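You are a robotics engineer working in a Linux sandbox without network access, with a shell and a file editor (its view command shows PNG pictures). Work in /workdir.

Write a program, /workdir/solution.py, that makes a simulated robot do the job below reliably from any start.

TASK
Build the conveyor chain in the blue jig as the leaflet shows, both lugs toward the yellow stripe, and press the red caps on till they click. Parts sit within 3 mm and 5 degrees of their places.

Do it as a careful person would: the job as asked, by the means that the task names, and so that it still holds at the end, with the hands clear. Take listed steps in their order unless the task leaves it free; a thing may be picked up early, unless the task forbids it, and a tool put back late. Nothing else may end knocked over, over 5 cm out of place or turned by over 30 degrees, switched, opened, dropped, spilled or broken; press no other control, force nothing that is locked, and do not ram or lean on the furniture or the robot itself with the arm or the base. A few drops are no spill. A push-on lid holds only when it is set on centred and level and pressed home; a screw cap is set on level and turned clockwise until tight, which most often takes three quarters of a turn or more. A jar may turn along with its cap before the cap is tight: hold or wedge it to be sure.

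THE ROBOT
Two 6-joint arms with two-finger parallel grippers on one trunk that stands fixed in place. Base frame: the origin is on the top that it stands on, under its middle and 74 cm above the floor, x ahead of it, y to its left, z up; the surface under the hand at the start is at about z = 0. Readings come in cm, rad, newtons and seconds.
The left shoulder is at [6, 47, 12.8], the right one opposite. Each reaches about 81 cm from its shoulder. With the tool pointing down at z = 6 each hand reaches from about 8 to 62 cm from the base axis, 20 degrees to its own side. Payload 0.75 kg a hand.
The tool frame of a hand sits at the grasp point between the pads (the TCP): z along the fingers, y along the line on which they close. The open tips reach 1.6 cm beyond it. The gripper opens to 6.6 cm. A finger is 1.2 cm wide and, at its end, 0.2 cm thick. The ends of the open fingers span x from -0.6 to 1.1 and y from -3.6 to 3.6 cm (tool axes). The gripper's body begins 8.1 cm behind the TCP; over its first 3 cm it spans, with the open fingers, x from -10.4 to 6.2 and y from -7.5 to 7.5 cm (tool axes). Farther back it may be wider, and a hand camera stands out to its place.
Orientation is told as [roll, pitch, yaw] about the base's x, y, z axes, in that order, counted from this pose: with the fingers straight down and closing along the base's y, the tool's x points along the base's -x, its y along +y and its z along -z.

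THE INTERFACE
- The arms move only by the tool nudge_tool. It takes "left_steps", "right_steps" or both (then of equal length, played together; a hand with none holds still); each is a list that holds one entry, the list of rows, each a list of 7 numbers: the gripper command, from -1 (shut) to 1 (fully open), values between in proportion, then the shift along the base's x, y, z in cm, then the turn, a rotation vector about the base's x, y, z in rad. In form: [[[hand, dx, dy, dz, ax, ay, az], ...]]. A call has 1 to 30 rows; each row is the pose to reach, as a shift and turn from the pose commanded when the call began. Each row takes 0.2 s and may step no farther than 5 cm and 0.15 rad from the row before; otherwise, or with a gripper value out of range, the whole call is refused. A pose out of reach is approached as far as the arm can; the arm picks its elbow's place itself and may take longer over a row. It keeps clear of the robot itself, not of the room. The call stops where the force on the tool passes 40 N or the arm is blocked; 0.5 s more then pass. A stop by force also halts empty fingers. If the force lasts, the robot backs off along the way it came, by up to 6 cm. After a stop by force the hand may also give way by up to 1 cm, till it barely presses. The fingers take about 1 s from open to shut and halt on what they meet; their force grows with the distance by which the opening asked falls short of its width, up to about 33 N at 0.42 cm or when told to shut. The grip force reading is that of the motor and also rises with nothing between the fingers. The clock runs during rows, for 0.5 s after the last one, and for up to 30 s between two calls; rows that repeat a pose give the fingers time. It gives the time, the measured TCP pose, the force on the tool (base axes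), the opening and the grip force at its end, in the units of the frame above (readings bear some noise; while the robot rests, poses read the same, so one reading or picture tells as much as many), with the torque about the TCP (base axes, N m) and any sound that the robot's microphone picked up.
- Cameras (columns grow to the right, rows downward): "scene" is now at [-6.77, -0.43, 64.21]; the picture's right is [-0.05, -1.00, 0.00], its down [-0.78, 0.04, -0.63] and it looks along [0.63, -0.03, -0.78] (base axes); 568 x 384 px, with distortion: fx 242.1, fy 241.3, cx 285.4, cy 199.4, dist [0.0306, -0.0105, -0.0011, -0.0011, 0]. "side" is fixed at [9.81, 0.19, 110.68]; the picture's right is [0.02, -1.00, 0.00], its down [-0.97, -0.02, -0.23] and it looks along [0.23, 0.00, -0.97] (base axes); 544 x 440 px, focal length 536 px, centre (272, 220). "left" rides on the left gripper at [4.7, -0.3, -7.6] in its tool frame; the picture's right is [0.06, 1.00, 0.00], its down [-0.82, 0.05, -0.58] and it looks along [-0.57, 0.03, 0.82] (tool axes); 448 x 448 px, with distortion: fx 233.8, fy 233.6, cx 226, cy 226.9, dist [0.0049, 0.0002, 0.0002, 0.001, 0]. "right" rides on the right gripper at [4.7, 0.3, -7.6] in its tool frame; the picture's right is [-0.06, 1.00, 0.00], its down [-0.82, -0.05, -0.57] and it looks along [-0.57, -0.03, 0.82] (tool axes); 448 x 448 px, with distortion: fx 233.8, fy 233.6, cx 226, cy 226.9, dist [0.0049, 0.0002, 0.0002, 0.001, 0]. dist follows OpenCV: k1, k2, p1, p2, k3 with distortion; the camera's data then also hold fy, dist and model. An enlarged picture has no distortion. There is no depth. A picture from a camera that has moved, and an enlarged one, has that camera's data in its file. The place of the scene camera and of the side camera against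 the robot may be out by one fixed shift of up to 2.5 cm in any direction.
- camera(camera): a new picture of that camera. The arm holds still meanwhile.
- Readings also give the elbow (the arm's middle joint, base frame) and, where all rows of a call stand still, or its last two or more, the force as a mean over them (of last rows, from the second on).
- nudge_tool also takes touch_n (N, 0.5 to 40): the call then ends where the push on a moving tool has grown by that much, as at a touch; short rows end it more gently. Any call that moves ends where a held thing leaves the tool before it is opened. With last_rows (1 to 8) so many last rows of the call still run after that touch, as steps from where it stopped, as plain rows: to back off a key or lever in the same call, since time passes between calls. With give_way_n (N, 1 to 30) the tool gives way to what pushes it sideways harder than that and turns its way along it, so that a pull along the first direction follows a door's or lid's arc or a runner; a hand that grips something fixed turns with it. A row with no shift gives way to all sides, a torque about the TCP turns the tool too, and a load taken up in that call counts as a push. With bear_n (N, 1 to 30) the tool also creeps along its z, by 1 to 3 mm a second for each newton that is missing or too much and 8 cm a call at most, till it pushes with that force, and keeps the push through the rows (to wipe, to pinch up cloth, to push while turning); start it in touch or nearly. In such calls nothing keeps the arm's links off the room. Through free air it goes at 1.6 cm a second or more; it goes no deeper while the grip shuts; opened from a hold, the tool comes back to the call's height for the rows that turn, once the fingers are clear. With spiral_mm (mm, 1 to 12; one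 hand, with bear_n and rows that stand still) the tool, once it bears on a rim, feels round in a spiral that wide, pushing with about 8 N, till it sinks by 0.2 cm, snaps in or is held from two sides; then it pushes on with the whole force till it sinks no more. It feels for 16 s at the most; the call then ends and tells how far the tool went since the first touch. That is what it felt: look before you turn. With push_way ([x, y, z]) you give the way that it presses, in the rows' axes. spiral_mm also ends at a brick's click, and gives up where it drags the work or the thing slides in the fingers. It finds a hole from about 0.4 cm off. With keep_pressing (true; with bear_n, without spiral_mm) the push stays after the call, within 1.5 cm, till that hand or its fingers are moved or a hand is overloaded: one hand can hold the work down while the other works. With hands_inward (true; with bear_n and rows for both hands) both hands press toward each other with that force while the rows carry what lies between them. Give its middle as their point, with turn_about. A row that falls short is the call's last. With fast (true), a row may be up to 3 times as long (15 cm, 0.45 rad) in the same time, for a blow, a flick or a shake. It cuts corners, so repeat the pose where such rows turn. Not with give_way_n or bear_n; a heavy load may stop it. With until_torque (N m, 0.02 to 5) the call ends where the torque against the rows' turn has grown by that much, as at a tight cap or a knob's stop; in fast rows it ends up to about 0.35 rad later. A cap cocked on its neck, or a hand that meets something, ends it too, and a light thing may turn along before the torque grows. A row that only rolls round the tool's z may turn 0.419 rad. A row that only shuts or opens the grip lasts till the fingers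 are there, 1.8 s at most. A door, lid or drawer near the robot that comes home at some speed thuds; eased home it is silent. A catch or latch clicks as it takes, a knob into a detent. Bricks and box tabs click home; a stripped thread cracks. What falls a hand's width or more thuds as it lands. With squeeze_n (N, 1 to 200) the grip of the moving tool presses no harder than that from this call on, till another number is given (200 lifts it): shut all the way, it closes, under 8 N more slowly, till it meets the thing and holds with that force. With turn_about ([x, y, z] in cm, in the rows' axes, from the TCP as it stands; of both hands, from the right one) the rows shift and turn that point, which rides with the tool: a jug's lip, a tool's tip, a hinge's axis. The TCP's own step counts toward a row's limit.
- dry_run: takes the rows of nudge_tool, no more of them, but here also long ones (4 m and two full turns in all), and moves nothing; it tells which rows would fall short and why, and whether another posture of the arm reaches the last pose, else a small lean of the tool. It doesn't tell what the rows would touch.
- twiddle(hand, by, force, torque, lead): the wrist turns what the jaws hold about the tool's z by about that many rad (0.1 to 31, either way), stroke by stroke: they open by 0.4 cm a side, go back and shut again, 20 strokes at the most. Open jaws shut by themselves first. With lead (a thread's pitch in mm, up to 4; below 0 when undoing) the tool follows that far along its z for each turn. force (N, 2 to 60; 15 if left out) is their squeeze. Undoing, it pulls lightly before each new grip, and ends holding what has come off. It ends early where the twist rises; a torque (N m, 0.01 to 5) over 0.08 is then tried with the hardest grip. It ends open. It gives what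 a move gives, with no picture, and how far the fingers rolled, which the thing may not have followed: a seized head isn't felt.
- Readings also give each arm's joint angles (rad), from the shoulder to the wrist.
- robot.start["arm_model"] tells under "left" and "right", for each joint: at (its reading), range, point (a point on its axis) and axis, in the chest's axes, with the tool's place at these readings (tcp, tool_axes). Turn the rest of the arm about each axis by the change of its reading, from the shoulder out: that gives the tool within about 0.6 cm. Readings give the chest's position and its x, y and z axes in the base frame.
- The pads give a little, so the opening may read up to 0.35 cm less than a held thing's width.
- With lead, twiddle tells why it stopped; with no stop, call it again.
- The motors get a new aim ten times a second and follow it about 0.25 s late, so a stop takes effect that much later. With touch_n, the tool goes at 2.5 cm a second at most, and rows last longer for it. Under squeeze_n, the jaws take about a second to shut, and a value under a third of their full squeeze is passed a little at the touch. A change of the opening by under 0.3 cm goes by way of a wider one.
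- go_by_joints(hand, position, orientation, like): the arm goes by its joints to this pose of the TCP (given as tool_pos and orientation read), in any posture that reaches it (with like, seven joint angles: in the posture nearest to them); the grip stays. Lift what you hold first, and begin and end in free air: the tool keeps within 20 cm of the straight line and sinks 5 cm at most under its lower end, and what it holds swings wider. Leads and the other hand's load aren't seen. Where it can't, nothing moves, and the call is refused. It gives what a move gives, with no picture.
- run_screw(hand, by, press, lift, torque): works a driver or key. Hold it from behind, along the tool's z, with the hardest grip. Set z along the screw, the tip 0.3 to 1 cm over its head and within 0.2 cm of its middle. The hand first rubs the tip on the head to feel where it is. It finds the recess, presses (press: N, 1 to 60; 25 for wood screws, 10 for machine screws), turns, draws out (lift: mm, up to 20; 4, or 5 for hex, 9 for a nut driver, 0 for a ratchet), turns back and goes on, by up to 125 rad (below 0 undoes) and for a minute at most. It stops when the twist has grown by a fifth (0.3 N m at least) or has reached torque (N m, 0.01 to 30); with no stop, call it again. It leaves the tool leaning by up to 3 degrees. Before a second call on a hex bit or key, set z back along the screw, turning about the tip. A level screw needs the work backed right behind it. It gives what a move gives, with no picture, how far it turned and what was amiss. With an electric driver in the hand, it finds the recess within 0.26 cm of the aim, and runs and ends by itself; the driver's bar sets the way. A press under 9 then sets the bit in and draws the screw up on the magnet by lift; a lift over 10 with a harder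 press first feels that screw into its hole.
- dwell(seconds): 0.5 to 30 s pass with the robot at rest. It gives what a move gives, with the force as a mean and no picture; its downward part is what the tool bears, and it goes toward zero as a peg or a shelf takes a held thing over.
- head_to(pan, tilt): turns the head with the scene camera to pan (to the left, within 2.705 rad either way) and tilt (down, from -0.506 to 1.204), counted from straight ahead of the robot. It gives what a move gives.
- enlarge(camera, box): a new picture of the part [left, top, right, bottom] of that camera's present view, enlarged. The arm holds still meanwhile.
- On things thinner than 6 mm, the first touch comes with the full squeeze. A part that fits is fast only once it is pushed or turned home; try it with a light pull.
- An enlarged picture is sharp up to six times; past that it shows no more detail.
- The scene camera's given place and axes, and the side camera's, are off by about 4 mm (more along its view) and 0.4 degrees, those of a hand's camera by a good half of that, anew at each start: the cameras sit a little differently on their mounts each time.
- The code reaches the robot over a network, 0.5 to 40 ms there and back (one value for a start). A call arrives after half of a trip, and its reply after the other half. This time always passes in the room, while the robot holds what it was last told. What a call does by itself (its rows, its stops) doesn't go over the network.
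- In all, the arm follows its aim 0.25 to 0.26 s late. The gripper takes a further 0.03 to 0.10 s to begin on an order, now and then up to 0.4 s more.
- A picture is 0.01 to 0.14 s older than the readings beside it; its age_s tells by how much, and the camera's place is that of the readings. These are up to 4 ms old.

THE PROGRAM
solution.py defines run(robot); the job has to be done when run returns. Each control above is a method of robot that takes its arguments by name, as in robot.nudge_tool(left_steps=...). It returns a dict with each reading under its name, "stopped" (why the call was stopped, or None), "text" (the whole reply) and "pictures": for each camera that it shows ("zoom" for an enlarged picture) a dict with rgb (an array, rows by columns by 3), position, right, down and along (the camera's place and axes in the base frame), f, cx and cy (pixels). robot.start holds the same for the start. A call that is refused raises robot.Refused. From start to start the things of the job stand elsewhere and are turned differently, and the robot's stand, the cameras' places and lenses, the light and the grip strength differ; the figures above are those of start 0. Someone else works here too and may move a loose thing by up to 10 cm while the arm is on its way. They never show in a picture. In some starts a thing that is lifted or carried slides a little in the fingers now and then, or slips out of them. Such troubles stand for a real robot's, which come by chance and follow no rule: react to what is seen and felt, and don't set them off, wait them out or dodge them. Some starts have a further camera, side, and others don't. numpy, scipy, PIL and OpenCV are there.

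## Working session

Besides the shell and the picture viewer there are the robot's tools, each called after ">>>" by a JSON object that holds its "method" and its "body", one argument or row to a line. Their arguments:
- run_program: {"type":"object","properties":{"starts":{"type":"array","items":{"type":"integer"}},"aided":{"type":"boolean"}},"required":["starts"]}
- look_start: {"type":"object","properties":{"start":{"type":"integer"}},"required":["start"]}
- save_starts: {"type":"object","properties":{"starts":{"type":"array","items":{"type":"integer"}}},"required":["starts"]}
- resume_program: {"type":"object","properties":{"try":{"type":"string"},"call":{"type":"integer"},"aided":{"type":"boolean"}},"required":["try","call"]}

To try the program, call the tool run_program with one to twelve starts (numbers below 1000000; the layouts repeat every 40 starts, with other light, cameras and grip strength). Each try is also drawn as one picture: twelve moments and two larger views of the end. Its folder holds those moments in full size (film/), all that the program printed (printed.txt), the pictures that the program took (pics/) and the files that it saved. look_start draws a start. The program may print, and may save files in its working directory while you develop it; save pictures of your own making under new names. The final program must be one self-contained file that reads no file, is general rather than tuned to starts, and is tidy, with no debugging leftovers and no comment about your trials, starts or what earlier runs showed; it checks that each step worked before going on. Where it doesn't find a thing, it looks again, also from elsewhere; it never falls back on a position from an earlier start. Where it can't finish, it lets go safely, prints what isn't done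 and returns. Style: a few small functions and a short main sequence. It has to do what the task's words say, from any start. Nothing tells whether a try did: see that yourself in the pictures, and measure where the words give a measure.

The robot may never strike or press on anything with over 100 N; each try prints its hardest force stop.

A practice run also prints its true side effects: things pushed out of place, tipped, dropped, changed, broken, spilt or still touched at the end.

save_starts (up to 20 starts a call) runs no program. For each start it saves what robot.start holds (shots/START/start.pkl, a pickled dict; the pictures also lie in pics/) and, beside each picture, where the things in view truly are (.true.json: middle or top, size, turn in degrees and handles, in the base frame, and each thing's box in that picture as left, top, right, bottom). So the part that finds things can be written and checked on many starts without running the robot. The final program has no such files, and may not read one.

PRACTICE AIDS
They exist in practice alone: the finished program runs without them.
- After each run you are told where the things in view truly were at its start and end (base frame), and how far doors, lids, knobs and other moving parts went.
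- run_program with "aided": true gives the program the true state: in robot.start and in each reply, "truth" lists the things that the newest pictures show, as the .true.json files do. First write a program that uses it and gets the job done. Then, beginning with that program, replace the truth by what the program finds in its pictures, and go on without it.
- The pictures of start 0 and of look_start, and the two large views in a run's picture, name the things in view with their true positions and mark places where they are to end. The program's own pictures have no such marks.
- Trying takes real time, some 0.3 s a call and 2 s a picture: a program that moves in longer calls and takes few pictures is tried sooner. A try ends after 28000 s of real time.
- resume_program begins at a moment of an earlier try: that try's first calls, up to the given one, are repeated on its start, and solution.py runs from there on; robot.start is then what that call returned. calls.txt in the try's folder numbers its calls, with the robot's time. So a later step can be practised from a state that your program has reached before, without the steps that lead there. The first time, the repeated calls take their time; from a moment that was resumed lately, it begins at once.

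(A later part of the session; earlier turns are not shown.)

```bash
cd /workdir && cat src/50_arm.py src/65_plan.py src/70_task.py
```

```text
# ---------------------------------------------------------------- the arms

# The hand's frame lies between the fingertips: z points to the wrist, x to the camera's side.
HAND_IN_TOOL = pose((0.25, 0, 1.6), np.diag([1.0, -1, -1]))
TOOL_IN_HAND = inverse(HAND_IN_TOOL)
WRIST_IN_HAND = TOOL_IN_HAND @ shift(z=-19.98)
UPPER_ARM, FOREARM, KINK = np.hypot(30, 5.955), 30.0, np.arctan2(5.955, 30)
LOWEST = np.array([-3.0, -1.75, KINK + 0.2, -3.0, 0.1, -3.0])
HIGHEST = np.array([3.0, 1.2, 3.05, 3.0, 2.15, 3.0])
STICTION = np.array([0.005, 0.014, 0.005, 0.001, 0.0005, 0.003])
SAG = np.array([0, 0.014, 0.008, 0, 0, 0])
STIFFNESS = np.array([4000, 20000, 20000, 1200, 5000, 800])  # N cm / rad
WIDEST = 6.6
FINGER = np.array([(-0.6, -0.04, -0.05), (0.6, -0.04, -0.05), (0.65, 0.3, -0.05), (2.5, 2.1, 7), (1.5, 3, 8.5), (-1.5, -0.04, 8)])


def forward(shoulder, joints):
    """The hand's pose at the joint angles."""
    waist, lift, elbow, roll, bend, spin = joints
    return (pose(shoulder) @ turn("z", waist) @ turn("y", lift + KINK) @ shift(z=UPPER_ARM) @ turn("y", elbow - KINK)
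            @ shift(z=FOREARM) @ turn("z", roll) @ turn("y", bend) @ turn("z", spin) @ inverse(WRIST_IN_HAND))


def backward(shoulder, hand):
    """The joint angles for a pose of the hand; the elbow is straight where it is too far."""
    x, y, z = (hand @ WRIST_IN_HAND)[:3, 3] - shoulder
    cosine = np.clip((x * x + y * y + z * z - UPPER_ARM ** 2 - FOREARM ** 2) / (2 * UPPER_ARM * FOREARM), -1, 1)
    waist, elbow = np.arctan2(y, x), np.arccos(cosine)
    lift = np.arctan2(np.hypot(x, y), z) - np.arctan2(FOREARM * np.sin(elbow), UPPER_ARM + FOREARM * cosine)
    wrist = turn("y", -lift - elbow) @ turn("z", -waist) @ hand @ WRIST_IN_HAND
    return np.array([waist, lift - KINK, elbow + KINK, np.arctan2(wrist[1, 2], wrist[0, 2]), lean(wrist),
                     np.arctan2(wrist[2, 1], -wrist[2, 0])])


class Arm:
    """An arm that learns, from its camera, by how much its joints and its base are off their readings."""

    def __init__(self, robot, side):
        self.robot, self.side, self.sign = robot, side, 1 if side == "left" else -1
        self.shoulder = np.array([6, 47 * self.sign, 12.8])
        self.errors = np.zeros(9)
        self.doubt = np.diag(np.r_[np.radians([0.5, 0.4, 0.4, 2.5, 2.5, 2.5]), 1, 1, 0.3] ** 2)
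        self.read(robot.start)
        self.aim, self.opening = self.joints - SAG, WIDEST
        self.load, self.handle, self.heard = None, None, set()
        self.mount = TOOL_IN_HAND @ inverse(self.tool) @ camera_of(robot.start["pictures"][side])
        self.home = shift(25, 40 * self.sign, 23) @ turn("z", np.pi)

    def read(self, reply):
        axes = Rotation.from_euler("xyz", reply[self.side + "_orientation"]).as_matrix() @ np.diag([-1, 1, -1])
        self.tool = pose(reply[self.side + "_tool_pos"], axes)
        self.joints = backward(self.shoulder, self.tool @ HAND_IN_TOOL)
        self.width, self.push = reply[self.side + "_grip_width"], reply[self.side + "_contact_force"][2]

    def hand_at(self, joints, errors=None):
        errors = self.errors if errors is None else errors
        return forward(self.shoulder + errors[6:], joints + errors[:6])

    def joints_for(self, hand):
        return backward(self.shoulder + self.errors[6:], hand) - self.errors[:6]

    @property
    def hand(self):
        return self.hand_at(self.joints)

    def links(self, joints):
        """The outermost points of the upper arm and the forearm."""
        upper = pose(self.shoulder + self.errors[6:]) @ turn("z", joints[0]) @ turn("y", joints[1])
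        fore = upper @ turn("y", KINK) @ shift(z=UPPER_ARM) @ turn("y", joints[2] - KINK)
        return np.vstack([apply(upper, [(1.3, -4.7, 31.7), (1.3, 4.7, 31.7), (-1, -2, 31.7), (-1, 2, 31.7)]),
                          apply(fore, list(product([0], (-3.5, 3.5), (12, 18, 24, 30))))])

    def distance_from_base(self, hand, points):
        """How near points of the hand come to the axis of the arm's base, as the robot reckons it."""
        points = apply(forward(self.shoulder, self.joints_for(hand)), points)
        return np.hypot(*(points[abs(points[:, 2] - 5) < 3.5] - self.shoulder)[:, :2].T).min(initial=99)

    def jacobian(self):
        return np.array([difference(self.hand_at(self.joints + step), self.hand) for step in 1e-4 * np.eye(6)]).T / 1e-4

    def steps(self, start, aims):
        """The tool's shifts and turns from one aim of the motors to others."""
        first, *tools = (forward(self.shoulder, joints) @ TOOL_IN_HAND for joints in [start, *aims])
        return np.array([difference(tool, first) for tool in tools])

    def play(self, postures):
        """Drives the arm through the postures, and checks that it was not stopped and has kept its load."""
        aims = [self.aim]
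        for aim in np.clip(np.array(postures) - SAG, LOWEST, HIGHEST):
            sizes = np.linalg.norm(self.steps(aims[-1], [aim]).reshape(2, 3), axis=1) / (4.5, 0.14)
            aims += list(np.linspace(aims[-1], aim, int(sizes.max()) + 2)[1:])
        for batch in np.array_split(aims[1:], len(aims) // 31 + 1):
            rows = np.insert(self.steps(self.aim, batch), 0, 2 * self.opening / WIDEST - 1, axis=1)
            reply = self.robot.nudge_tool(**{self.side + "_steps": [rows.tolist()]})
            self.heard |= {sound for sound in ("snap", "pop") if sound in str(reply.get("heard"))}
            short = reply["stopped"] or "out of reach" in reply["text"]
            self.read(self.robot.dwell(seconds=1) if short else reply)
            self.aim = self.joints - SAG if short else batch[-1]
            if self.load and self.width < 0.35 * self.handle.width:
                name, self.load = self.load.kind.name, None
                raise Trouble(f"the {name} slipped out of the fingers")
            if short:
                raise Trouble(f"the {self.side} arm fell short ({reply['stopped'] or 'out of reach'})")

    def way(self, start, goal, pace):
        """Postures along which the wrist goes straight and the fingertips rise or sink evenly."""
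        first, last = self.joints_for(start), self.joints_for(goal)
        ends = [np.r_[(hand @ WRIST_IN_HAND)[:2, 3], hand[2, 3]] for hand in (start, goal)]
        hands = []
        for share in np.linspace(0, 1, 17):
            hand = self.hand_at(first + share * (last - first))
            hands.append(shift(*ends[0] + share * (ends[1] - ends[0]) - np.r_[(hand @ WRIST_IN_HAND)[:2, 3], hand[2, 3]]) @ hand)
        steps = np.array([difference(*pair) for pair in zip(hands[1:], hands)]).reshape(-1, 2, 3)
        rows = np.r_[0, np.cumsum((np.linalg.norm(steps, axis=2) / (pace, 0.12)).max(1))]
        marks = np.linspace(0, rows[-1], int(rows[-1]) + 2)[1:]
        return np.array([np.interp(marks, rows, angles) for angles in zip(*map(self.joints_for, hands))]).T

    def move(self, goal, pace=3.5):
        """Moves the hand, aiming ahead of each joint by what it will hang back."""
        postures = self.way(self.hand, goal, pace)
        leads = STICTION * np.clip(np.diff([self.joints, *postures], axis=0) * len(postures) / 0.003, -1, 1)
        self.play([self.joints + leads[0], *postures + leads, postures[-1] + leads[-1]])
        if np.linalg.norm((self.hand - goal)[:3, 3]) > 2.5:
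            raise Blocked(f"something is in the way of the {self.side} hand")

    def settle(self, goal, within):
        """Comes down onto a pose in free air, each joint from a known side, and corrects the aim till it is met."""
        target = self.joints_for(goal)
        rise = self.joints_for(shift(z=0.4) @ goal) - target
        side, last, correction = np.copysign(1, rise), np.zeros(3), 0
        start, end = target + rise + side * (STICTION + 0.005), target - side * STICTION
        for gain in 0.9, 0.8, 0.6, 0.5, 0.5, 0.5:
            self.play([start, *np.linspace(start, end, 3), end])
            miss, more = difference(self.hand, goal), gain * (self.joints - target)
            resting, stuck = self.push > 10 and miss[2] > 0.3, miss[:3] @ last > (within + 0.45) ** 2
            if resting or stuck or np.linalg.norm(self.jacobian()[:3] @ (correction + more)) > 1.6:
                self.aim = self.aim - correction
                raise Blocked(f"something is in the way of the {self.side} hand")
            self.aim, correction, last = self.aim + more, correction + more, miss[:3]
            if np.hypot(*miss[:2]) < within and abs(miss[2]) < within + 0.08 and np.linalg.norm(miss[3:]) < within / 5:
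                return

    def lower(self, goal, point=(0, 0, 0)):
        """Sinks by short steps, which press only lightly, and tells how far above its goal a point came to rest."""
        height = apply(self.hand - goal, point)[2]
        while True:
            wanted = max(height - 0.9, -0.35)
            self.move(shift(z=wanted) @ goal, 0.4)
            height = apply(self.hand - goal, point)[2]
            if height > wanted + 0.35 or wanted < -0.1:
                return height

    def press(self, forces):
        """Pushes straight down with each force in turn, till something snaps."""
        rest, give = self.joints, -self.jacobian()[2] / STIFFNESS
        for force in forces:
            if "snap" not in self.heard:
                self.play([rest + give * (force - 3), rest + give * force, rest + give * force])

    def grip(self, opening):
        """Eases off where the hand stands, and opens or shuts the fingers."""
        self.opening = opening
        self.play([self.joints] * 2)

    def release(self):
        self.grip(0)
        self.load = None
        self.grip(self.handle.opening)
        self.move(shift(z=2.5) @ self.hand, 0.8)

    def look(self, point, radius):
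        """An enlarged picture of what lies within the radius of a point, with the fingers masked."""
        camera = self.hand @ self.mount
        whole = self.robot.start["pictures"][self.side]
        seen, size = apply(inverse(camera), point), np.array(whole["rgb"].shape[1::-1])
        half = np.clip(whole["f"] * radius / seen[2], size.min() / 8, size.min() / 2)
        middle = np.clip(whole["f"] * seen[:2] / seen[2] + (whole["cx"], whole["cy"]), half, size - half)
        box = np.r_[middle - half, middle + half].astype(int).tolist()
        picture = self.robot.enlarge(camera=self.side, box=box)["pictures"]["zoom"]
        view = View(picture["rgb"], picture["f"], lens_of(picture)[0][:2, 2], camera)
        for side in -1, 1:
            view.mask(apply(self.hand, (FINGER + (0, self.width / 2, 0)) * (1, side, 1)))
        return view

    def learn(self, view, shape, guess, leeway, hidden=None):
        """Fits a thing whose pose is known to within the leeway, and corrects the arm and the view by it."""
        hand, near = self.hand, pose(np.r_[self.hand[:2, 3], guess[2, 3]])
        effect = np.array([untwist(inverse(near) @ hand @ inverse(self.hand_at(self.joints, self.errors + step)) @ near)
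                           for step in 1e-4 * np.eye(9)]).T / 1e-4
        expected = effect @ self.doubt @ effect.T + leeway + spread(0.25, 0.25, 0.25, 0.6, 0.6, 0.6)
        found = fit(view, shape, guess, expected, near, hidden)
        if found.support > SURE and found.offset @ np.linalg.solve(expected, found.offset) < 25:
            gain = self.doubt @ effect.T @ np.linalg.inv(expected)
            self.errors = self.errors + gain @ found.offset
            self.doubt = self.doubt - gain @ (expected - found.covariance) @ gain.T
            correction = self.hand @ inverse(hand)
            view.camera, found.pose = correction @ view.camera, correction @ found.pose
        return found

    def check_mount(self, views):
        """Corrects the camera's place on the hand by where the views show the fingers."""
        fits = [fit(view.unmasked(), finger_shape(self.width), view.camera @ inverse(self.mount),
                    spread(0.25, 0.25, 0.45, 0.3, 0.3, 0.3), view.camera) for view in views]
        self.mount = self.mount @ inverse(twist(np.median([found.offset for found in fits], axis=0)))
# ---------------------------------------------------------------- choosing how to hold a part

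CRUISE = 10.0
BEARABLE = 25.0  # the greatest awkwardness that is put up with
BODY = np.array([*product((-3, 3), (-7.5, -3.7, 0, 3.7, 7.5), [9.7]), *product((-3, 3), (-7.5, 7.5), [13]), (6, 0, 8), (6, 0, 11),
                 *product((-11, -7), (-2.5, 2.5), (11, 15)), *product((-3, 3), (-3, 3), [24])])


@dataclass
class Grasp:
    cost: float
    arm: Arm
    handle: Handle
    attitude: np.ndarray  # the hand's axes in the frame of the part
    taken: float          # which of its like turns the part is taken to lie in
    turned: float         # by how much it ends turned on its place

    def hand(self, place, back=0.0):
        """The hand's pose on the part at a place, drawn back along the fingers."""
        return place @ hold(self.handle, self.attitude, place) @ shift(z=back)


def hold(handle, attitude, place):
    """The hand's pose in the frame of a part that lies at a place, as deep as the part and the table allow."""
    held = shift(*handle.middle) @ attitude
    return held @ shift(z=-min((hand[2, 3] - 0.52 * abs(hand[2, 0]) - floor) / max(hand[2, 2], 0.8)
                               for hand, floor in ((held, handle.bottom), (place @ held, -0.1))))


def finger_points(handle):
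    """Points around the room that the fingers sweep as they close on a handle."""
    z = np.arange(0, 8.1, 0.8)
    back, front, thickness = (np.interp(z, (0, 1.6, 4, 8), sizes)
                              for sizes in ((-0.55, -0.85, -2.3, -4), (0.55, 0.9, 1.6, 2.5), (0.2, 0.55, 1.3, 2.6)))
    inner, outer = handle.width / 2 + 0 * z, handle.opening / 2 + thickness
    return np.vstack([np.c_[x, side * y, z] for x, y, side in product((back, 0 * z, front), (inner, outer), (-1, 1))])


def raised(hand, height=CRUISE):
    """The hand lifted to a height: straight up, or back along its fingers where an arm's base is near."""
    way = hand[:3, 2] / hand[2, 2] if np.hypot(hand[0, 3] - 6, abs(hand[1, 3]) - 47) < 16 else np.array([0, 0, 1])
    return shift(*way * max(0, height - hand[2, 3])) @ hand


def strain(arm, hand, ease, obstacles):
    """A cost that grows as the joints come within the ease of their limits, or the arm near an obstacle."""
    joints = arm.joints_for(hand)
    room = np.minimum(joints - LOWEST, HIGHEST - joints)
    gap = obstacles.distance(arm.links(joints)).min() if room.min() > 0.1 else 0
    return 12 * (np.maximum(ease - room, 0) ** 2).sum() + 0.5 * joints[3] ** 2 + 0.2 * max(4 - gap, 0) ** 2 if gap > 1 else np.inf


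def awkwardness(arm, hand, fingers, obstacles):
    """The cost of working with the hand at a pose, and of coming and going."""
    cost = strain(arm, hand, (0, 0, 0.75, 0, 0.55, 0.3), obstacles) if lean(hand) < 0.85 else np.inf
    if cost == np.inf:
        return cost
    cost += max(strain(arm, raised(stop), (0, 0, 0.45, 0, 0.4, 0.2), obstacles) for stop in (hand, hand @ shift(z=7)))
< truncated lines 263-390 >
... arm):
    """Lets an arm learn its errors from a few looks at the jig."""
    x, y = bench.jig[:2, 3]
    looks = []
    for dx, dy, z, angle in (0, 15, 11, 1.7), (2, 14, 10, 3.1), (0, 15, 10, 4.6):
        travel(bench, arm, shift(x + dx, y + arm.sign * dy, z) @ turn("z", arm.sign * angle))
        looks.append((arm.joints, arm.look(apply(arm.hand, (1, 0, -4)), 9)))
    arm.check_mount([view for _, view in looks])
    supports = []
    for arm.joints, view in looks:
        view.camera = arm.hand @ arm.mount
        supports.append(arm.learn(view, JIG, bench.jig, 0).support)
    if np.median(supports) < SURE:
        raise Trouble(f"the {arm.side} hand's camera does not see the jig")


def hand_views(bench):
    """Views of the table around the jig from the hands."""
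    for arm, (dx, dy) in product(bench.arms, ((4, 17), (-10, 17))):
        arm.opening = WIDEST
        travel(bench, arm, shift(*bench.jig[:2, 3] + (dx, arm.sign * dy), 15) @ turn("z", -arm.sign * np.pi / 2) @ turn("y", -0.6))
        yield arm.look(apply(arm.hand, (0, 0, -5)), 50)


def survey(bench):
    """Finds the jig and the loose parts with the head, and with the hands what the head does not see."""
    bench.loose = []
    bench.search(bench.scene_views())
    if bench.jig is None:
        raise Trouble("the jig is not found")
    for arm in bench.arms[::-1]:
        if not arm.errors.any():
            calibrate(bench, arm)
    if bench.missing():
        bench.search(hand_views(bench))
    bench.rack = bench.rack or [(part.pose @ shift(x, 0, -0.7), (0.4, 4, 0.7), 0)
                                for part in bench.loose if part.kind is INNER_PLATE for x in (-2.3, 2.3)]


# ---------------------------------------------------------------- handling the parts

NEARLY = spread(0.12, 0.12, 0.12, 0.25, 0.25, 0.3)


def seen(found, name):
    if found.support < SURE:
        raise Trouble(f"the {name} is not seen where it should be")
    return found.pose


def pick(bench, part, grasp):
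    """Takes a loose part."""
    arm, kind = grasp.arm, part.kind
    place = part.pose @ turn("z", grasp.taken)
    travel(bench, arm, grasp.hand(place, 7))
    bench.loose.remove(part)
    view = arm.look(place[:3, 3], kind.radius + 3)
    place = seen(arm.learn(view, kind.shape, place, part.leeway(), bench.covered(view)), kind.name)
    arm.handle, arm.opening = grasp.handle, grasp.handle.opening
    arm.move(grasp.hand(place, 2.5), 1)
    arm.settle(grasp.hand(place, 2), 0.3)
    view = arm.look(place[:3, 3], kind.radius + 1.5)
    place = seen(fit(view, kind.shape, place, NEARLY, hidden=bench.covered(view)), kind.name)
    arm.settle(grasp.hand(place, 0.6), 0.12)
    arm.move(grasp.hand(place), 0.4)
    note('PICK', kind.name, untwist(inverse(grasp.hand(place)) @ arm.hand) * [1, 1, 1, 57, 57, 57])
    arm.grip(0)
    if abs(arm.width - grasp.handle.width + 0.1) > 0.26:
        raise Trouble(f"the fingers missed the {kind.name}")
    held = inverse(arm.hand) @ place
    arm.load = Part(kind, shift(y=-apply(held, grasp.handle.middle)[1]) @ held)


def see_load(arm, view):
    """Finds how the held part lies in the fingers now; it may have slid."""
    load = arm.load
    fits = [fit(view, load.kind.shape, arm.hand @ load.pose, leeway, arm.hand)
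            for leeway in (spread(0.15, 0.08, 0.15, 1, 2, 1.5), spread(0.5, 0.08, 0.6, 1.5, 8, 4))]
    load.pose = inverse(arm.hand) @ seen(fits[int(fits[1].support > fits[0].support + 0.05)], f"held {load.kind.name}")
    note('HELD', untwist(load.pose) * [1, 1, 1, 57, 57, 57])


def put_down(bench, arm, place):
    """Lays the held part on the table. One that is let go askew has to be found anew."""
    load, goal = arm.load, place @ inverse(arm.load.pose)
    travel(bench, arm, shift(z=6) @ goal)
    arm.move(shift(z=2) @ goal, 1.5)
    arm.lower(shift(z=-0.5) @ goal)
    if lean(place) < 0.1:
        bench.loose.append(Part(load.kind, place))
    else:
        bench.stale = True
    arm.release()


def align(bench, arm, place):
    """Brings the held part right above its place in the jig's frame, and returns the jig's pose as the hand sees it."""
    chain, load, jig = bench.chain(), arm.load, None
    for _ in range(5):
        view = arm.look(apply(arm.hand, load.pose[:3, 3] + (0.7, 0, 0)), 6.5)
        see_load(arm, arm.look(arm.hand[:3, 3], 2.5) if load.kind is CAP else view)
        hidden = behind(view, load.kind.shape, arm.hand @ load.pose)
        jig = seen(arm.learn(view, chain, bench.jig, 0, hidden) if jig is None else fit(view, chain, jig, NEARLY, jig @ place, hidden), "jig")
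        hover = jig @ shift(z=load.kind.depth + 0.4) @ place
        miss = difference(hover, arm.hand @ load.pose)
        note('ALIGN', miss * [1, 1, 1, 57, 57, 57])
        miss = np.linalg.norm(miss * (1, 1, 0.3, 2, 2, HALF))
        if awkwardness(arm, hover @ inverse(load.pose), finger_points(arm.handle), bench.obstacles()) > BEARABLE:
            raise Trouble(f"the {load.kind.name} has turned too far in the fingers")
        if load.kind in (ROLLER, INNER_PLATE) and (arm.hand @ load.pose)[2, 3] > PIN_TOP:
            arm.settle(raised(hover, PIN_TOP + 0.4) @ inverse(load.pose), 0.2)
            arm.move(hover @ inverse(load.pose), 0.4)
        if miss > 0.08:
            arm.settle(hover @ inverse(load.pose), 0.07)
        if miss < 0.2:
            return jig
    raise Trouble(f"the {load.kind.name} does not come to rest above its place")


def inspect(bench, arm, kind, place, jig):
    """The jig's pose, and in its frame the pose of the part that should be at a place and cannot be below it."""
    chain, view = bench.chain(), arm.look((jig @ place)[:3, 3], 7)
    jig = seen(fit(view, chain, jig, NEARLY, jig @ place, behind(view, kind.shape, jig @ place)), "jig")
    hidden = behind(view, chain, jig, -0.03)
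    found = fit(view, kind.shape, jig @ place, spread(0.1, 0.1, 0.2, 1.5, 1.5, 1), hidden=hidden)
    stuck = fit(view, kind.shape, jig @ shift(z=kind.depth / 3) @ place, spread(0.2, 0.2, kind.depth / 3, 3, 6, 2), hidden=hidden)
    found = stuck if stuck.support > found.support + 0.08 else found
    note('SEATED', kind.name, place[0, 3] / PITCH, difference(inverse(jig) @ found.pose, place) * [1, 1, 1, 57, 57, 57], found.support)
    ray, sunk = (view.camera - seen(found, kind.name))[:3, 3], (jig @ place - found.pose)[2, 3]
    found.pose = shift(*ray / ray[2] * max(sunk, 0) * (kind is not CAP)) @ found.pose
    covered = behind(view, kind.shape, found.pose, -0.1)
    if fit(view, chain, jig, NEARLY / 25, jig @ place, lambda points: ~covered(points)).support > found.support - 0.2:
        raise Trouble(f"the place of the {kind.name} is bare")
    return jig, inverse(jig) @ found.pose


def tap(arm, top):
    """Presses a cap home with the shut fingertips."""
    goal = pose(top, arm.hand[:3, :3])
    arm.grip(0)
    arm.settle(shift(z=0.5) @ goal, 0.1)
    arm.lower(goal)
    arm.press((10, 16, 22, 27, 32))
    arm.grip(0)
    arm.move(shift(z=2) @ arm.hand, 0.8)
    arm.grip(3)


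def confirm(bench, arm, kind, seat, jig):
    """Checks that a part sits in its place, a cap pressed home. One that does not is a loose part again."""
    place = bench.seat(kind, seat)
    jig, found = inspect(bench, arm, kind, place, jig)
    if kind is CAP and "snap" not in arm.heard:
        tap(arm, apply(jig @ found, (0, 0, 1.45)))
        jig, found = inspect(bench, arm, kind, place, jig)
    if "snap" in arm.heard or (abs(Part(kind, found).spine() - Part(kind, place).spine()).max() < 0.25 and lean(found) < 0.07):
        bench.build_in(kind, seat, found)
    else:
        bench.loose.append(Part(kind, bench.jig @ found, slack=4))


def insert(bench, arm, seat, turned):
    """Sets the held part into its place. At the last try it is let go as soon as it is on its guides."""
    load, kind = arm.load, arm.load.kind
    place = bench.seat(kind, seat) @ turn("z", turned)
    bench.tried.append((kind, seat))
    arm.heard.discard("snap")
    travel(bench, arm, bench.jig @ raised(place, 8) @ inverse(load.pose))
    for limit in 1, 1, 1, 3:
        with suppress(Blocked):
            jig = align(bench, arm, place)
            height = arm.lower(jig @ place @ inverse(load.pose), load.pose[:3, 3])
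            note('REST', kind.name, difference(inverse(jig) @ arm.hand @ load.pose, place) * [1, 1, 1, 57, 57, 57])
            if height < min(limit, 0.8 * kind.depth - 0.07):
                break
        arm.move(shift(z=1 + max(kind.level + kind.depth - (arm.hand @ load.pose)[2, 3], 0)) @ arm.hand, 0.5)
    else:
        raise Trouble(f"the {kind.name} does not go in")
    if kind is CAP:
        arm.press((10, 15, 20, 24))
    arm.release()
    confirm(bench, arm, kind, seat, jig)


def choose_part(bench, kind, seat):
    """The loose part for a seat: one that lies on the jig, or else the one in the like order along it."""
    parts = sorted((part for part in bench.loose if part.kind is kind), key=lambda part: (inverse(bench.jig) @ part.pose)[0, 3])
    if not parts:
        raise Trouble(f"no further {kind.name} is found")
    strays = [part for part in parts if part.slack]
    return (strays or parts[:1 + sum(other < seat for other in bench.open_seats(kind))])[-1]


def advance(bench, kind, seat):
    """Takes a part one step toward its seat: into the jig, or to where a hand can take it there."""
    part, target = choose_part(bench, kind, seat), bench.jig @ bench.seat(kind, seat)
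    obstacles = bench.obstacles(part)
    grasp = best_grasp(bench.arms, kind, part.pose, target, obstacles)
    cost, place = relay_place(bench.arms, part, target, obstacles) if grasp.cost > 1.3 else (np.inf, None)
    note('PART', kind.name, seat, part.pose[:3, 3], grasp.arm.side, grasp.cost, np.degrees([np.arcsin(grasp.attitude[2, 0]), heading(grasp.attitude), grasp.turned]), cost)
    if min(cost, grasp.cost) > BEARABLE:
        grasp = rescuing_grasp(bench.arms, part, obstacles)
        note('RESCUE', grasp.cost, grasp.arm.side, untwist(part.pose), untwist(grasp.attitude))
        if grasp.cost > BEARABLE:
            raise Trouble(f"the {kind.name} is out of reach")
        pick(bench, part, grasp)
        put_down(bench, grasp.arm, resting_place(grasp.arm, obstacles))
    elif cost + 1 < grasp.cost:
        grasp = best_grasp(bench.arms, kind, part.pose, place, obstacles)
        pick(bench, part, grasp)
        put_down(bench, grasp.arm, place @ turn("z", grasp.turned))
    else:
        pick(bench, part, grasp)
        insert(bench, grasp.arm, seat, grasp.turned)


# ---------------------------------------------------------------- recovering from trouble

def clear_hands(bench):
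    """Lays down what the hands hold and takes them out of the way."""
    for arm in sorted(bench.arms * 3, key=lambda arm: arm.hand[2, 3]):
        try:
            if arm.load:
                put_down(bench, arm, resting_place(arm, bench.obstacles()))
            if arm.opening == 0:
                arm.grip(min(arm.width + 1.2, WIDEST))
            park(bench, arm)
        except (Trouble, bench.robot.Refused) as trouble:
            print(f"While clearing the hands, {trouble}.")


def revisit(bench, kind, seat):
    """Looks whether a lost part has got into its place."""
    place = bench.jig @ bench.seat(kind, seat)
    grasp = best_grasp(bench.arms, kind, place, place, bench.obstacles())
    arm = grasp.arm
    arm.opening = grasp.handle.opening
    arm.heard.discard("snap")
    travel(bench, arm, raised(grasp.hand(place @ turn("z", grasp.taken)), 8.5))
    view = arm.look(place[:3, 3], 8)
    jig = arm.learn(view, bench.chain(), bench.jig, 0, behind(view, kind.shape, place))
    with suppress(Trouble):
        confirm(bench, arm, kind, seat, seen(jig, "jig"))


def seek(bench, kind, spots):
    """Looks closely for a lost part: in the places tried for it, then at the spots."""
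    for seat in bench.open_seats(kind):
        if (kind, seat) in bench.tried and kind in bench.missing():
            revisit(bench, kind, seat)
    for spot in spots:
        cost, arm, hand = lookout(bench.arms, spot, bench.obstacles())
        if cost < BEARABLE and kind in bench.missing():
            arm.opening = WIDEST
            travel(bench, arm, hand)
            bench.identify(arm.look((*spot, 1), 9), kind, spot)
            note('SPOT', spot, cost, 'none' if kind in bench.missing() else untwist(bench.loose[-1].pose))


def take_stock(bench, kind):
    """Finds all loose parts anew.

    A part of the kind that turns up in a new place may have fallen over, and gets a close look.
    A part that does not show may be covered, so its place is kept clear till a hand has looked there.
    """
    before, again = [part for part in bench.loose if not part.slack], bool(bench.overviews)
    clear_hands(bench)
    survey(bench)
    bench.loose = [next((old for old in before if old.kind is new.kind and np.linalg.norm((new.pose - old.pose)[:2, 3]) < 0.8), new)
                   for new in bench.loose]
    doubted = [part for part in bench.loose if again and part.kind is kind and part not in before]
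    spots = [part.pose[:2, 3] for part in doubted] + bench.traces(kind)[:8]
    for old in before:
        if old.kind in bench.missing() and all(apart(old, part) > 1.5 for part in bench.loose):
            bench.loose.append(old)
    bench.loose = [part for part in bench.loose if part not in doubted]
    seek(bench, kind, spots)
    bench.stale = False


def complete(bench, kind, seat):
    """Works on one seat till its part is in, and looks anew after each trouble."""
    for _ in range(10):
        try:
            if bench.stale:
                take_stock(bench, kind)
            if seat in bench.open_seats(kind):
                advance(bench, kind, seat)
        except (Trouble, bench.robot.Refused) as trouble:
            print(f"Looking again, as {trouble}.")
            note('TROUBLE', trouble)
            bench.shunned.append(min((arm.hand for arm in bench.arms), key=lambda hand: hand[2, 3]))
            bench.stale = True
        if seat not in bench.open_seats(kind):
            return
    raise Trouble(f"a {kind.name} could not be put in")


def secure_caps(bench):
    """Goes over the caps again if one was heard to come off."""
    if any("pop" in arm.heard for arm in bench.arms):
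        bench.built, bench.stale = [(kind, seat) for kind, seat in bench.built if kind is not CAP], True
        for seat in CAP.seats:
            complete(bench, CAP, seat)


def run(robot):
    bench = Bench(robot)
    try:
        for arm in bench.arms:
            arm.move(arm.home)
        for kind in KINDS:
            for seat in kind.seats:
                complete(bench, kind, seat)
        secure_caps(bench)
    except Trouble as trouble:
        undone = ", ".join(f"{len(bench.open_seats(kind))} x {kind.name}" for kind in KINDS if bench.open_seats(kind))
        print(f"Not finished, as {trouble}. Still to put in: {undone}.")
    clear_hands(bench)
```

```bash
cd /workdir && sed -n 50,200p src/65_plan.py; sed -n 1,12p src/70_task.py
```

```text
    return 12 * (np.maximum(ease - room, 0) ** 2).sum() + 0.5 * joints[3] ** 2 + 0.2 * max(4 - gap, 0) ** 2 if gap > 1 else np.inf


def awkwardness(arm, hand, fingers, obstacles):
    """The cost of working with the hand at a pose, and of coming and going."""
    cost = strain(arm, hand, (0, 0, 0.75, 0, 0.55, 0.3), obstacles) if lean(hand) < 0.85 else np.inf
    if cost == np.inf:
        return cost
    cost += max(strain(arm, raised(stop), (0, 0, 0.45, 0, 0.4, 0.2), obstacles) for stop in (hand, hand @ shift(z=7)))
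    cost += sum(2 * np.exp(-((difference(hand, other) / (4, 4, 20, 0.4, 0.4, 0.6)) ** 2).sum()) for other in obstacles.shunned)
    gap = obstacles.distance(apply(hand, fingers)).min()
    cost += 4 * max(0.5 - gap, 0) ** 2 + 30 * max(0.15 - gap, 0)
    body = apply(hand, BODY)
    gap = min(obstacles.distance(body).min(), body[:, 2].min())
    cost += 0.3 * max(4 - gap, 0) ** 2 + 20 * max(1 - gap, 0)
    return cost + 4 * max(12.5 - arm.distance_from_base(hand, fingers), 0) ** 2


def like_turns(kind):
    return np.arange(kind.turns) * 2 * np.pi / kind.turns


def best_grasp(arms, kind, source, target, obstacles):
    """The least awkward way for one of the arms to take a part at the source and set it down at the target."""
    handle, turns, grasps = kind.handles[0], like_turns(kind), []
    fingers = finger_points(handle)
    for arm, angle, tilt in product(arms, np.radians(handle.angles), np.radians(handle.tilts)):
        attitude = turn("z", angle) @ turn("y", -tilt)
        held = hold(handle, attitude, source)
        take, give = (np.array([awkwardness(arm, place @ turn("z", turned) @ held, fingers, obstacles) for turned in turns])
                      for place in (source, shift(z=0.3) @ target))
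        cost = take.min() + give.min() + (5 if kind is CAP else 3) * (tilt - 0.05) ** 2 + 0.3 * np.sin(2 * angle) ** 2
        grasps.append(Grasp(cost, arm, handle, attitude, turns[take.argmin()], turns[give.argmin()]))
    return min(grasps, key=lambda grasp: grasp.cost)


def rescuing_grasp(arms, part, obstacles):
    """The best way to take a part however it lies; the more the hand is over its top, the better."""
    grasps = []
    for handle in part.kind.handles:
        fingers = finger_points(handle)
        for arm, angle, tilt, taken in product(arms, np.radians(handle.angles), np.radians(handle.tilts), like_turns(part.kind)):
            attitude, place = turn("z", angle) @ turn("y", -tilt), part.pose @ turn("z", taken)
            hand = place @ hold(handle, attitude, place)
            cost = awkwardness(arm, hand, fingers, obstacles) + 3 * abs(tilt) + 2 * lean(hand) ** 2 + 20 * hand[2, 1] ** 2
            grasps.append(Grasp(cost - 3 * lean(place), arm, handle, attitude, taken, 0))
    return min(grasps, key=lambda grasp: grasp.cost)


def free_places(kind, angles, obstacles):
    """Places for a part on the table between the arms, each with a cost for being cramped."""
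    spots = np.array(list(product(np.arange(12, 30, 2.0), np.arange(-24, 25, 2.0), [0.5])))
    crowding = np.maximum(kind.radius + 2 - obstacles.distance(spots), 0) ** 2 + (spots[:, 1] / 15) ** 4 + 0.002 * (spots[:, 0] - 18) ** 2
    for spot, angle in product(spots[np.argsort(crowding)[:4]], angles):
        place = shift(*spot[:2]) @ turn("z", angle)
        gap = obstacles.distance(apply(place, kind.shape.edges[::4, :3])).min()
        yield 2 * max(1.5 - gap, 0) ** 2, place


def relay_place(arms, part, target, obstacles):
    """The free place from which a part is best taken anew, and the cost of going by it."""
    places = free_places(part.kind, np.arange(0, 2 * np.pi / part.kind.turns, np.pi / 4), obstacles)
    return min(((cost + sum(best_grasp(arms, part.kind, *ends, obstacles).cost for ends in ((part.pose, place), (place, target))), place)
                for cost, place in places), key=lambda option: option[0])


def lying(kind, tilt):
    """The pose of a part that is tilted and just touches the table, with its middle over the origin."""
    points = apply(tilt, kind.shape.edges[:, :3])
    return shift(*-points.mean(0)[:2], 0.05 - points[:, 2].min()) @ tilt


def resting_place(arm, obstacles):
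    """The free place where an arm can best lay down the part that it holds, as upright as may be."""
    load, fingers, options = arm.load, finger_points(arm.handle), []
    places = free_places(load.kind, np.arange(12) * np.pi / 6, obstacles)
    for (cost, place), axis, tilt in product(places, "xy", np.radians(range(-135, 136, 15))):
        place = place @ lying(load.kind, turn(axis, tilt))
        hand = place @ inverse(load.pose)
        options.append((cost + awkwardness(arm, hand, fingers, obstacles) + 5 * abs(tilt) + 2 * lean(hand) ** 2, place))
    cost, place = min(options, key=lambda option: option[0])
    if cost > BEARABLE:
        raise Trouble(f"there is no place to lay the {load.kind.name} down")
    return place


def lookout(arms, spot, obstacles):
    """An arm, and a pose of its hand from which its camera sees a spot."""
    fingers = finger_points(ROLLER.handles[0])
    hands = [shift(*spot[:2], 2) @ turn("z", angle) @ turn("y", -tilt) @ shift(z=9)
             for angle, tilt in product(np.arange(12) * np.pi / 6, np.radians(UPRIGHT))]
    return min(((awkwardness(arm, hand, fingers, obstacles) + lean(hand) ** 2, arm, hand) for arm, hand in product(arms, hands)),
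               key=lambda option: option[0])


def route(arm, goal, obstacles):
    """The stops of a way with room to spare: straight, or over the open middle of the table."""
    def gap(joints):
        return obstacles.distance(np.vstack([arm.links(joints), apply(arm.hand_at(joints), points)])).min()

    def rated(stops):
        postures = np.vstack([arm.way(*leg, 2) for leg in zip([arm.hand, *stops], stops)])
        gaps = np.array([gap(joints) for joints in postures])
        return np.exp(-gaps).sum() + 30 * abs(postures - np.clip(postures, LOWEST, HIGHEST)).max() + 0.2 * len(stops), gaps.min(), stops

    load = [apply(arm.load.pose, arm.load.kind.shape.edges[::6, :3])] if arm.load else []
    points = np.vstack([BODY, finger_points(ROLLER.handles[0]), *load])
    middle = arm.joints_for(shift(26, 22 * arm.sign, 12))
    first, last = (arm.hand_at(np.r_[middle[:5], arm.joints_for(hand)[5]]) for hand in (arm.hand, goal))
    _, least, stops = min(map(rated, ([goal], [first, goal], [last, goal], [first, last, goal])), key=lambda way: way[0])
    note('ROUTE', least, gap(arm.joints))
    if least < min(gap(arm.joints), 0) - 0.5:
        raise Trouble(f"the {arm.side} arm has no free way")
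    return stops
# ---------------------------------------------------------------- moving about

def travel(bench, arm, goal):
    """Takes the other arm out of the way, then goes up, across and down."""
    for other in bench.arms:
        if other is not arm:
            park(bench, other)
    if arm.hand[2, 3] < CRUISE - 1.5:
        arm.move(raised(arm.hand), 1.5)
    for stop in route(arm, raised(goal), bench.obstacles()):
        arm.move(stop)
    if goal[2, 3] <= CRUISE:
```

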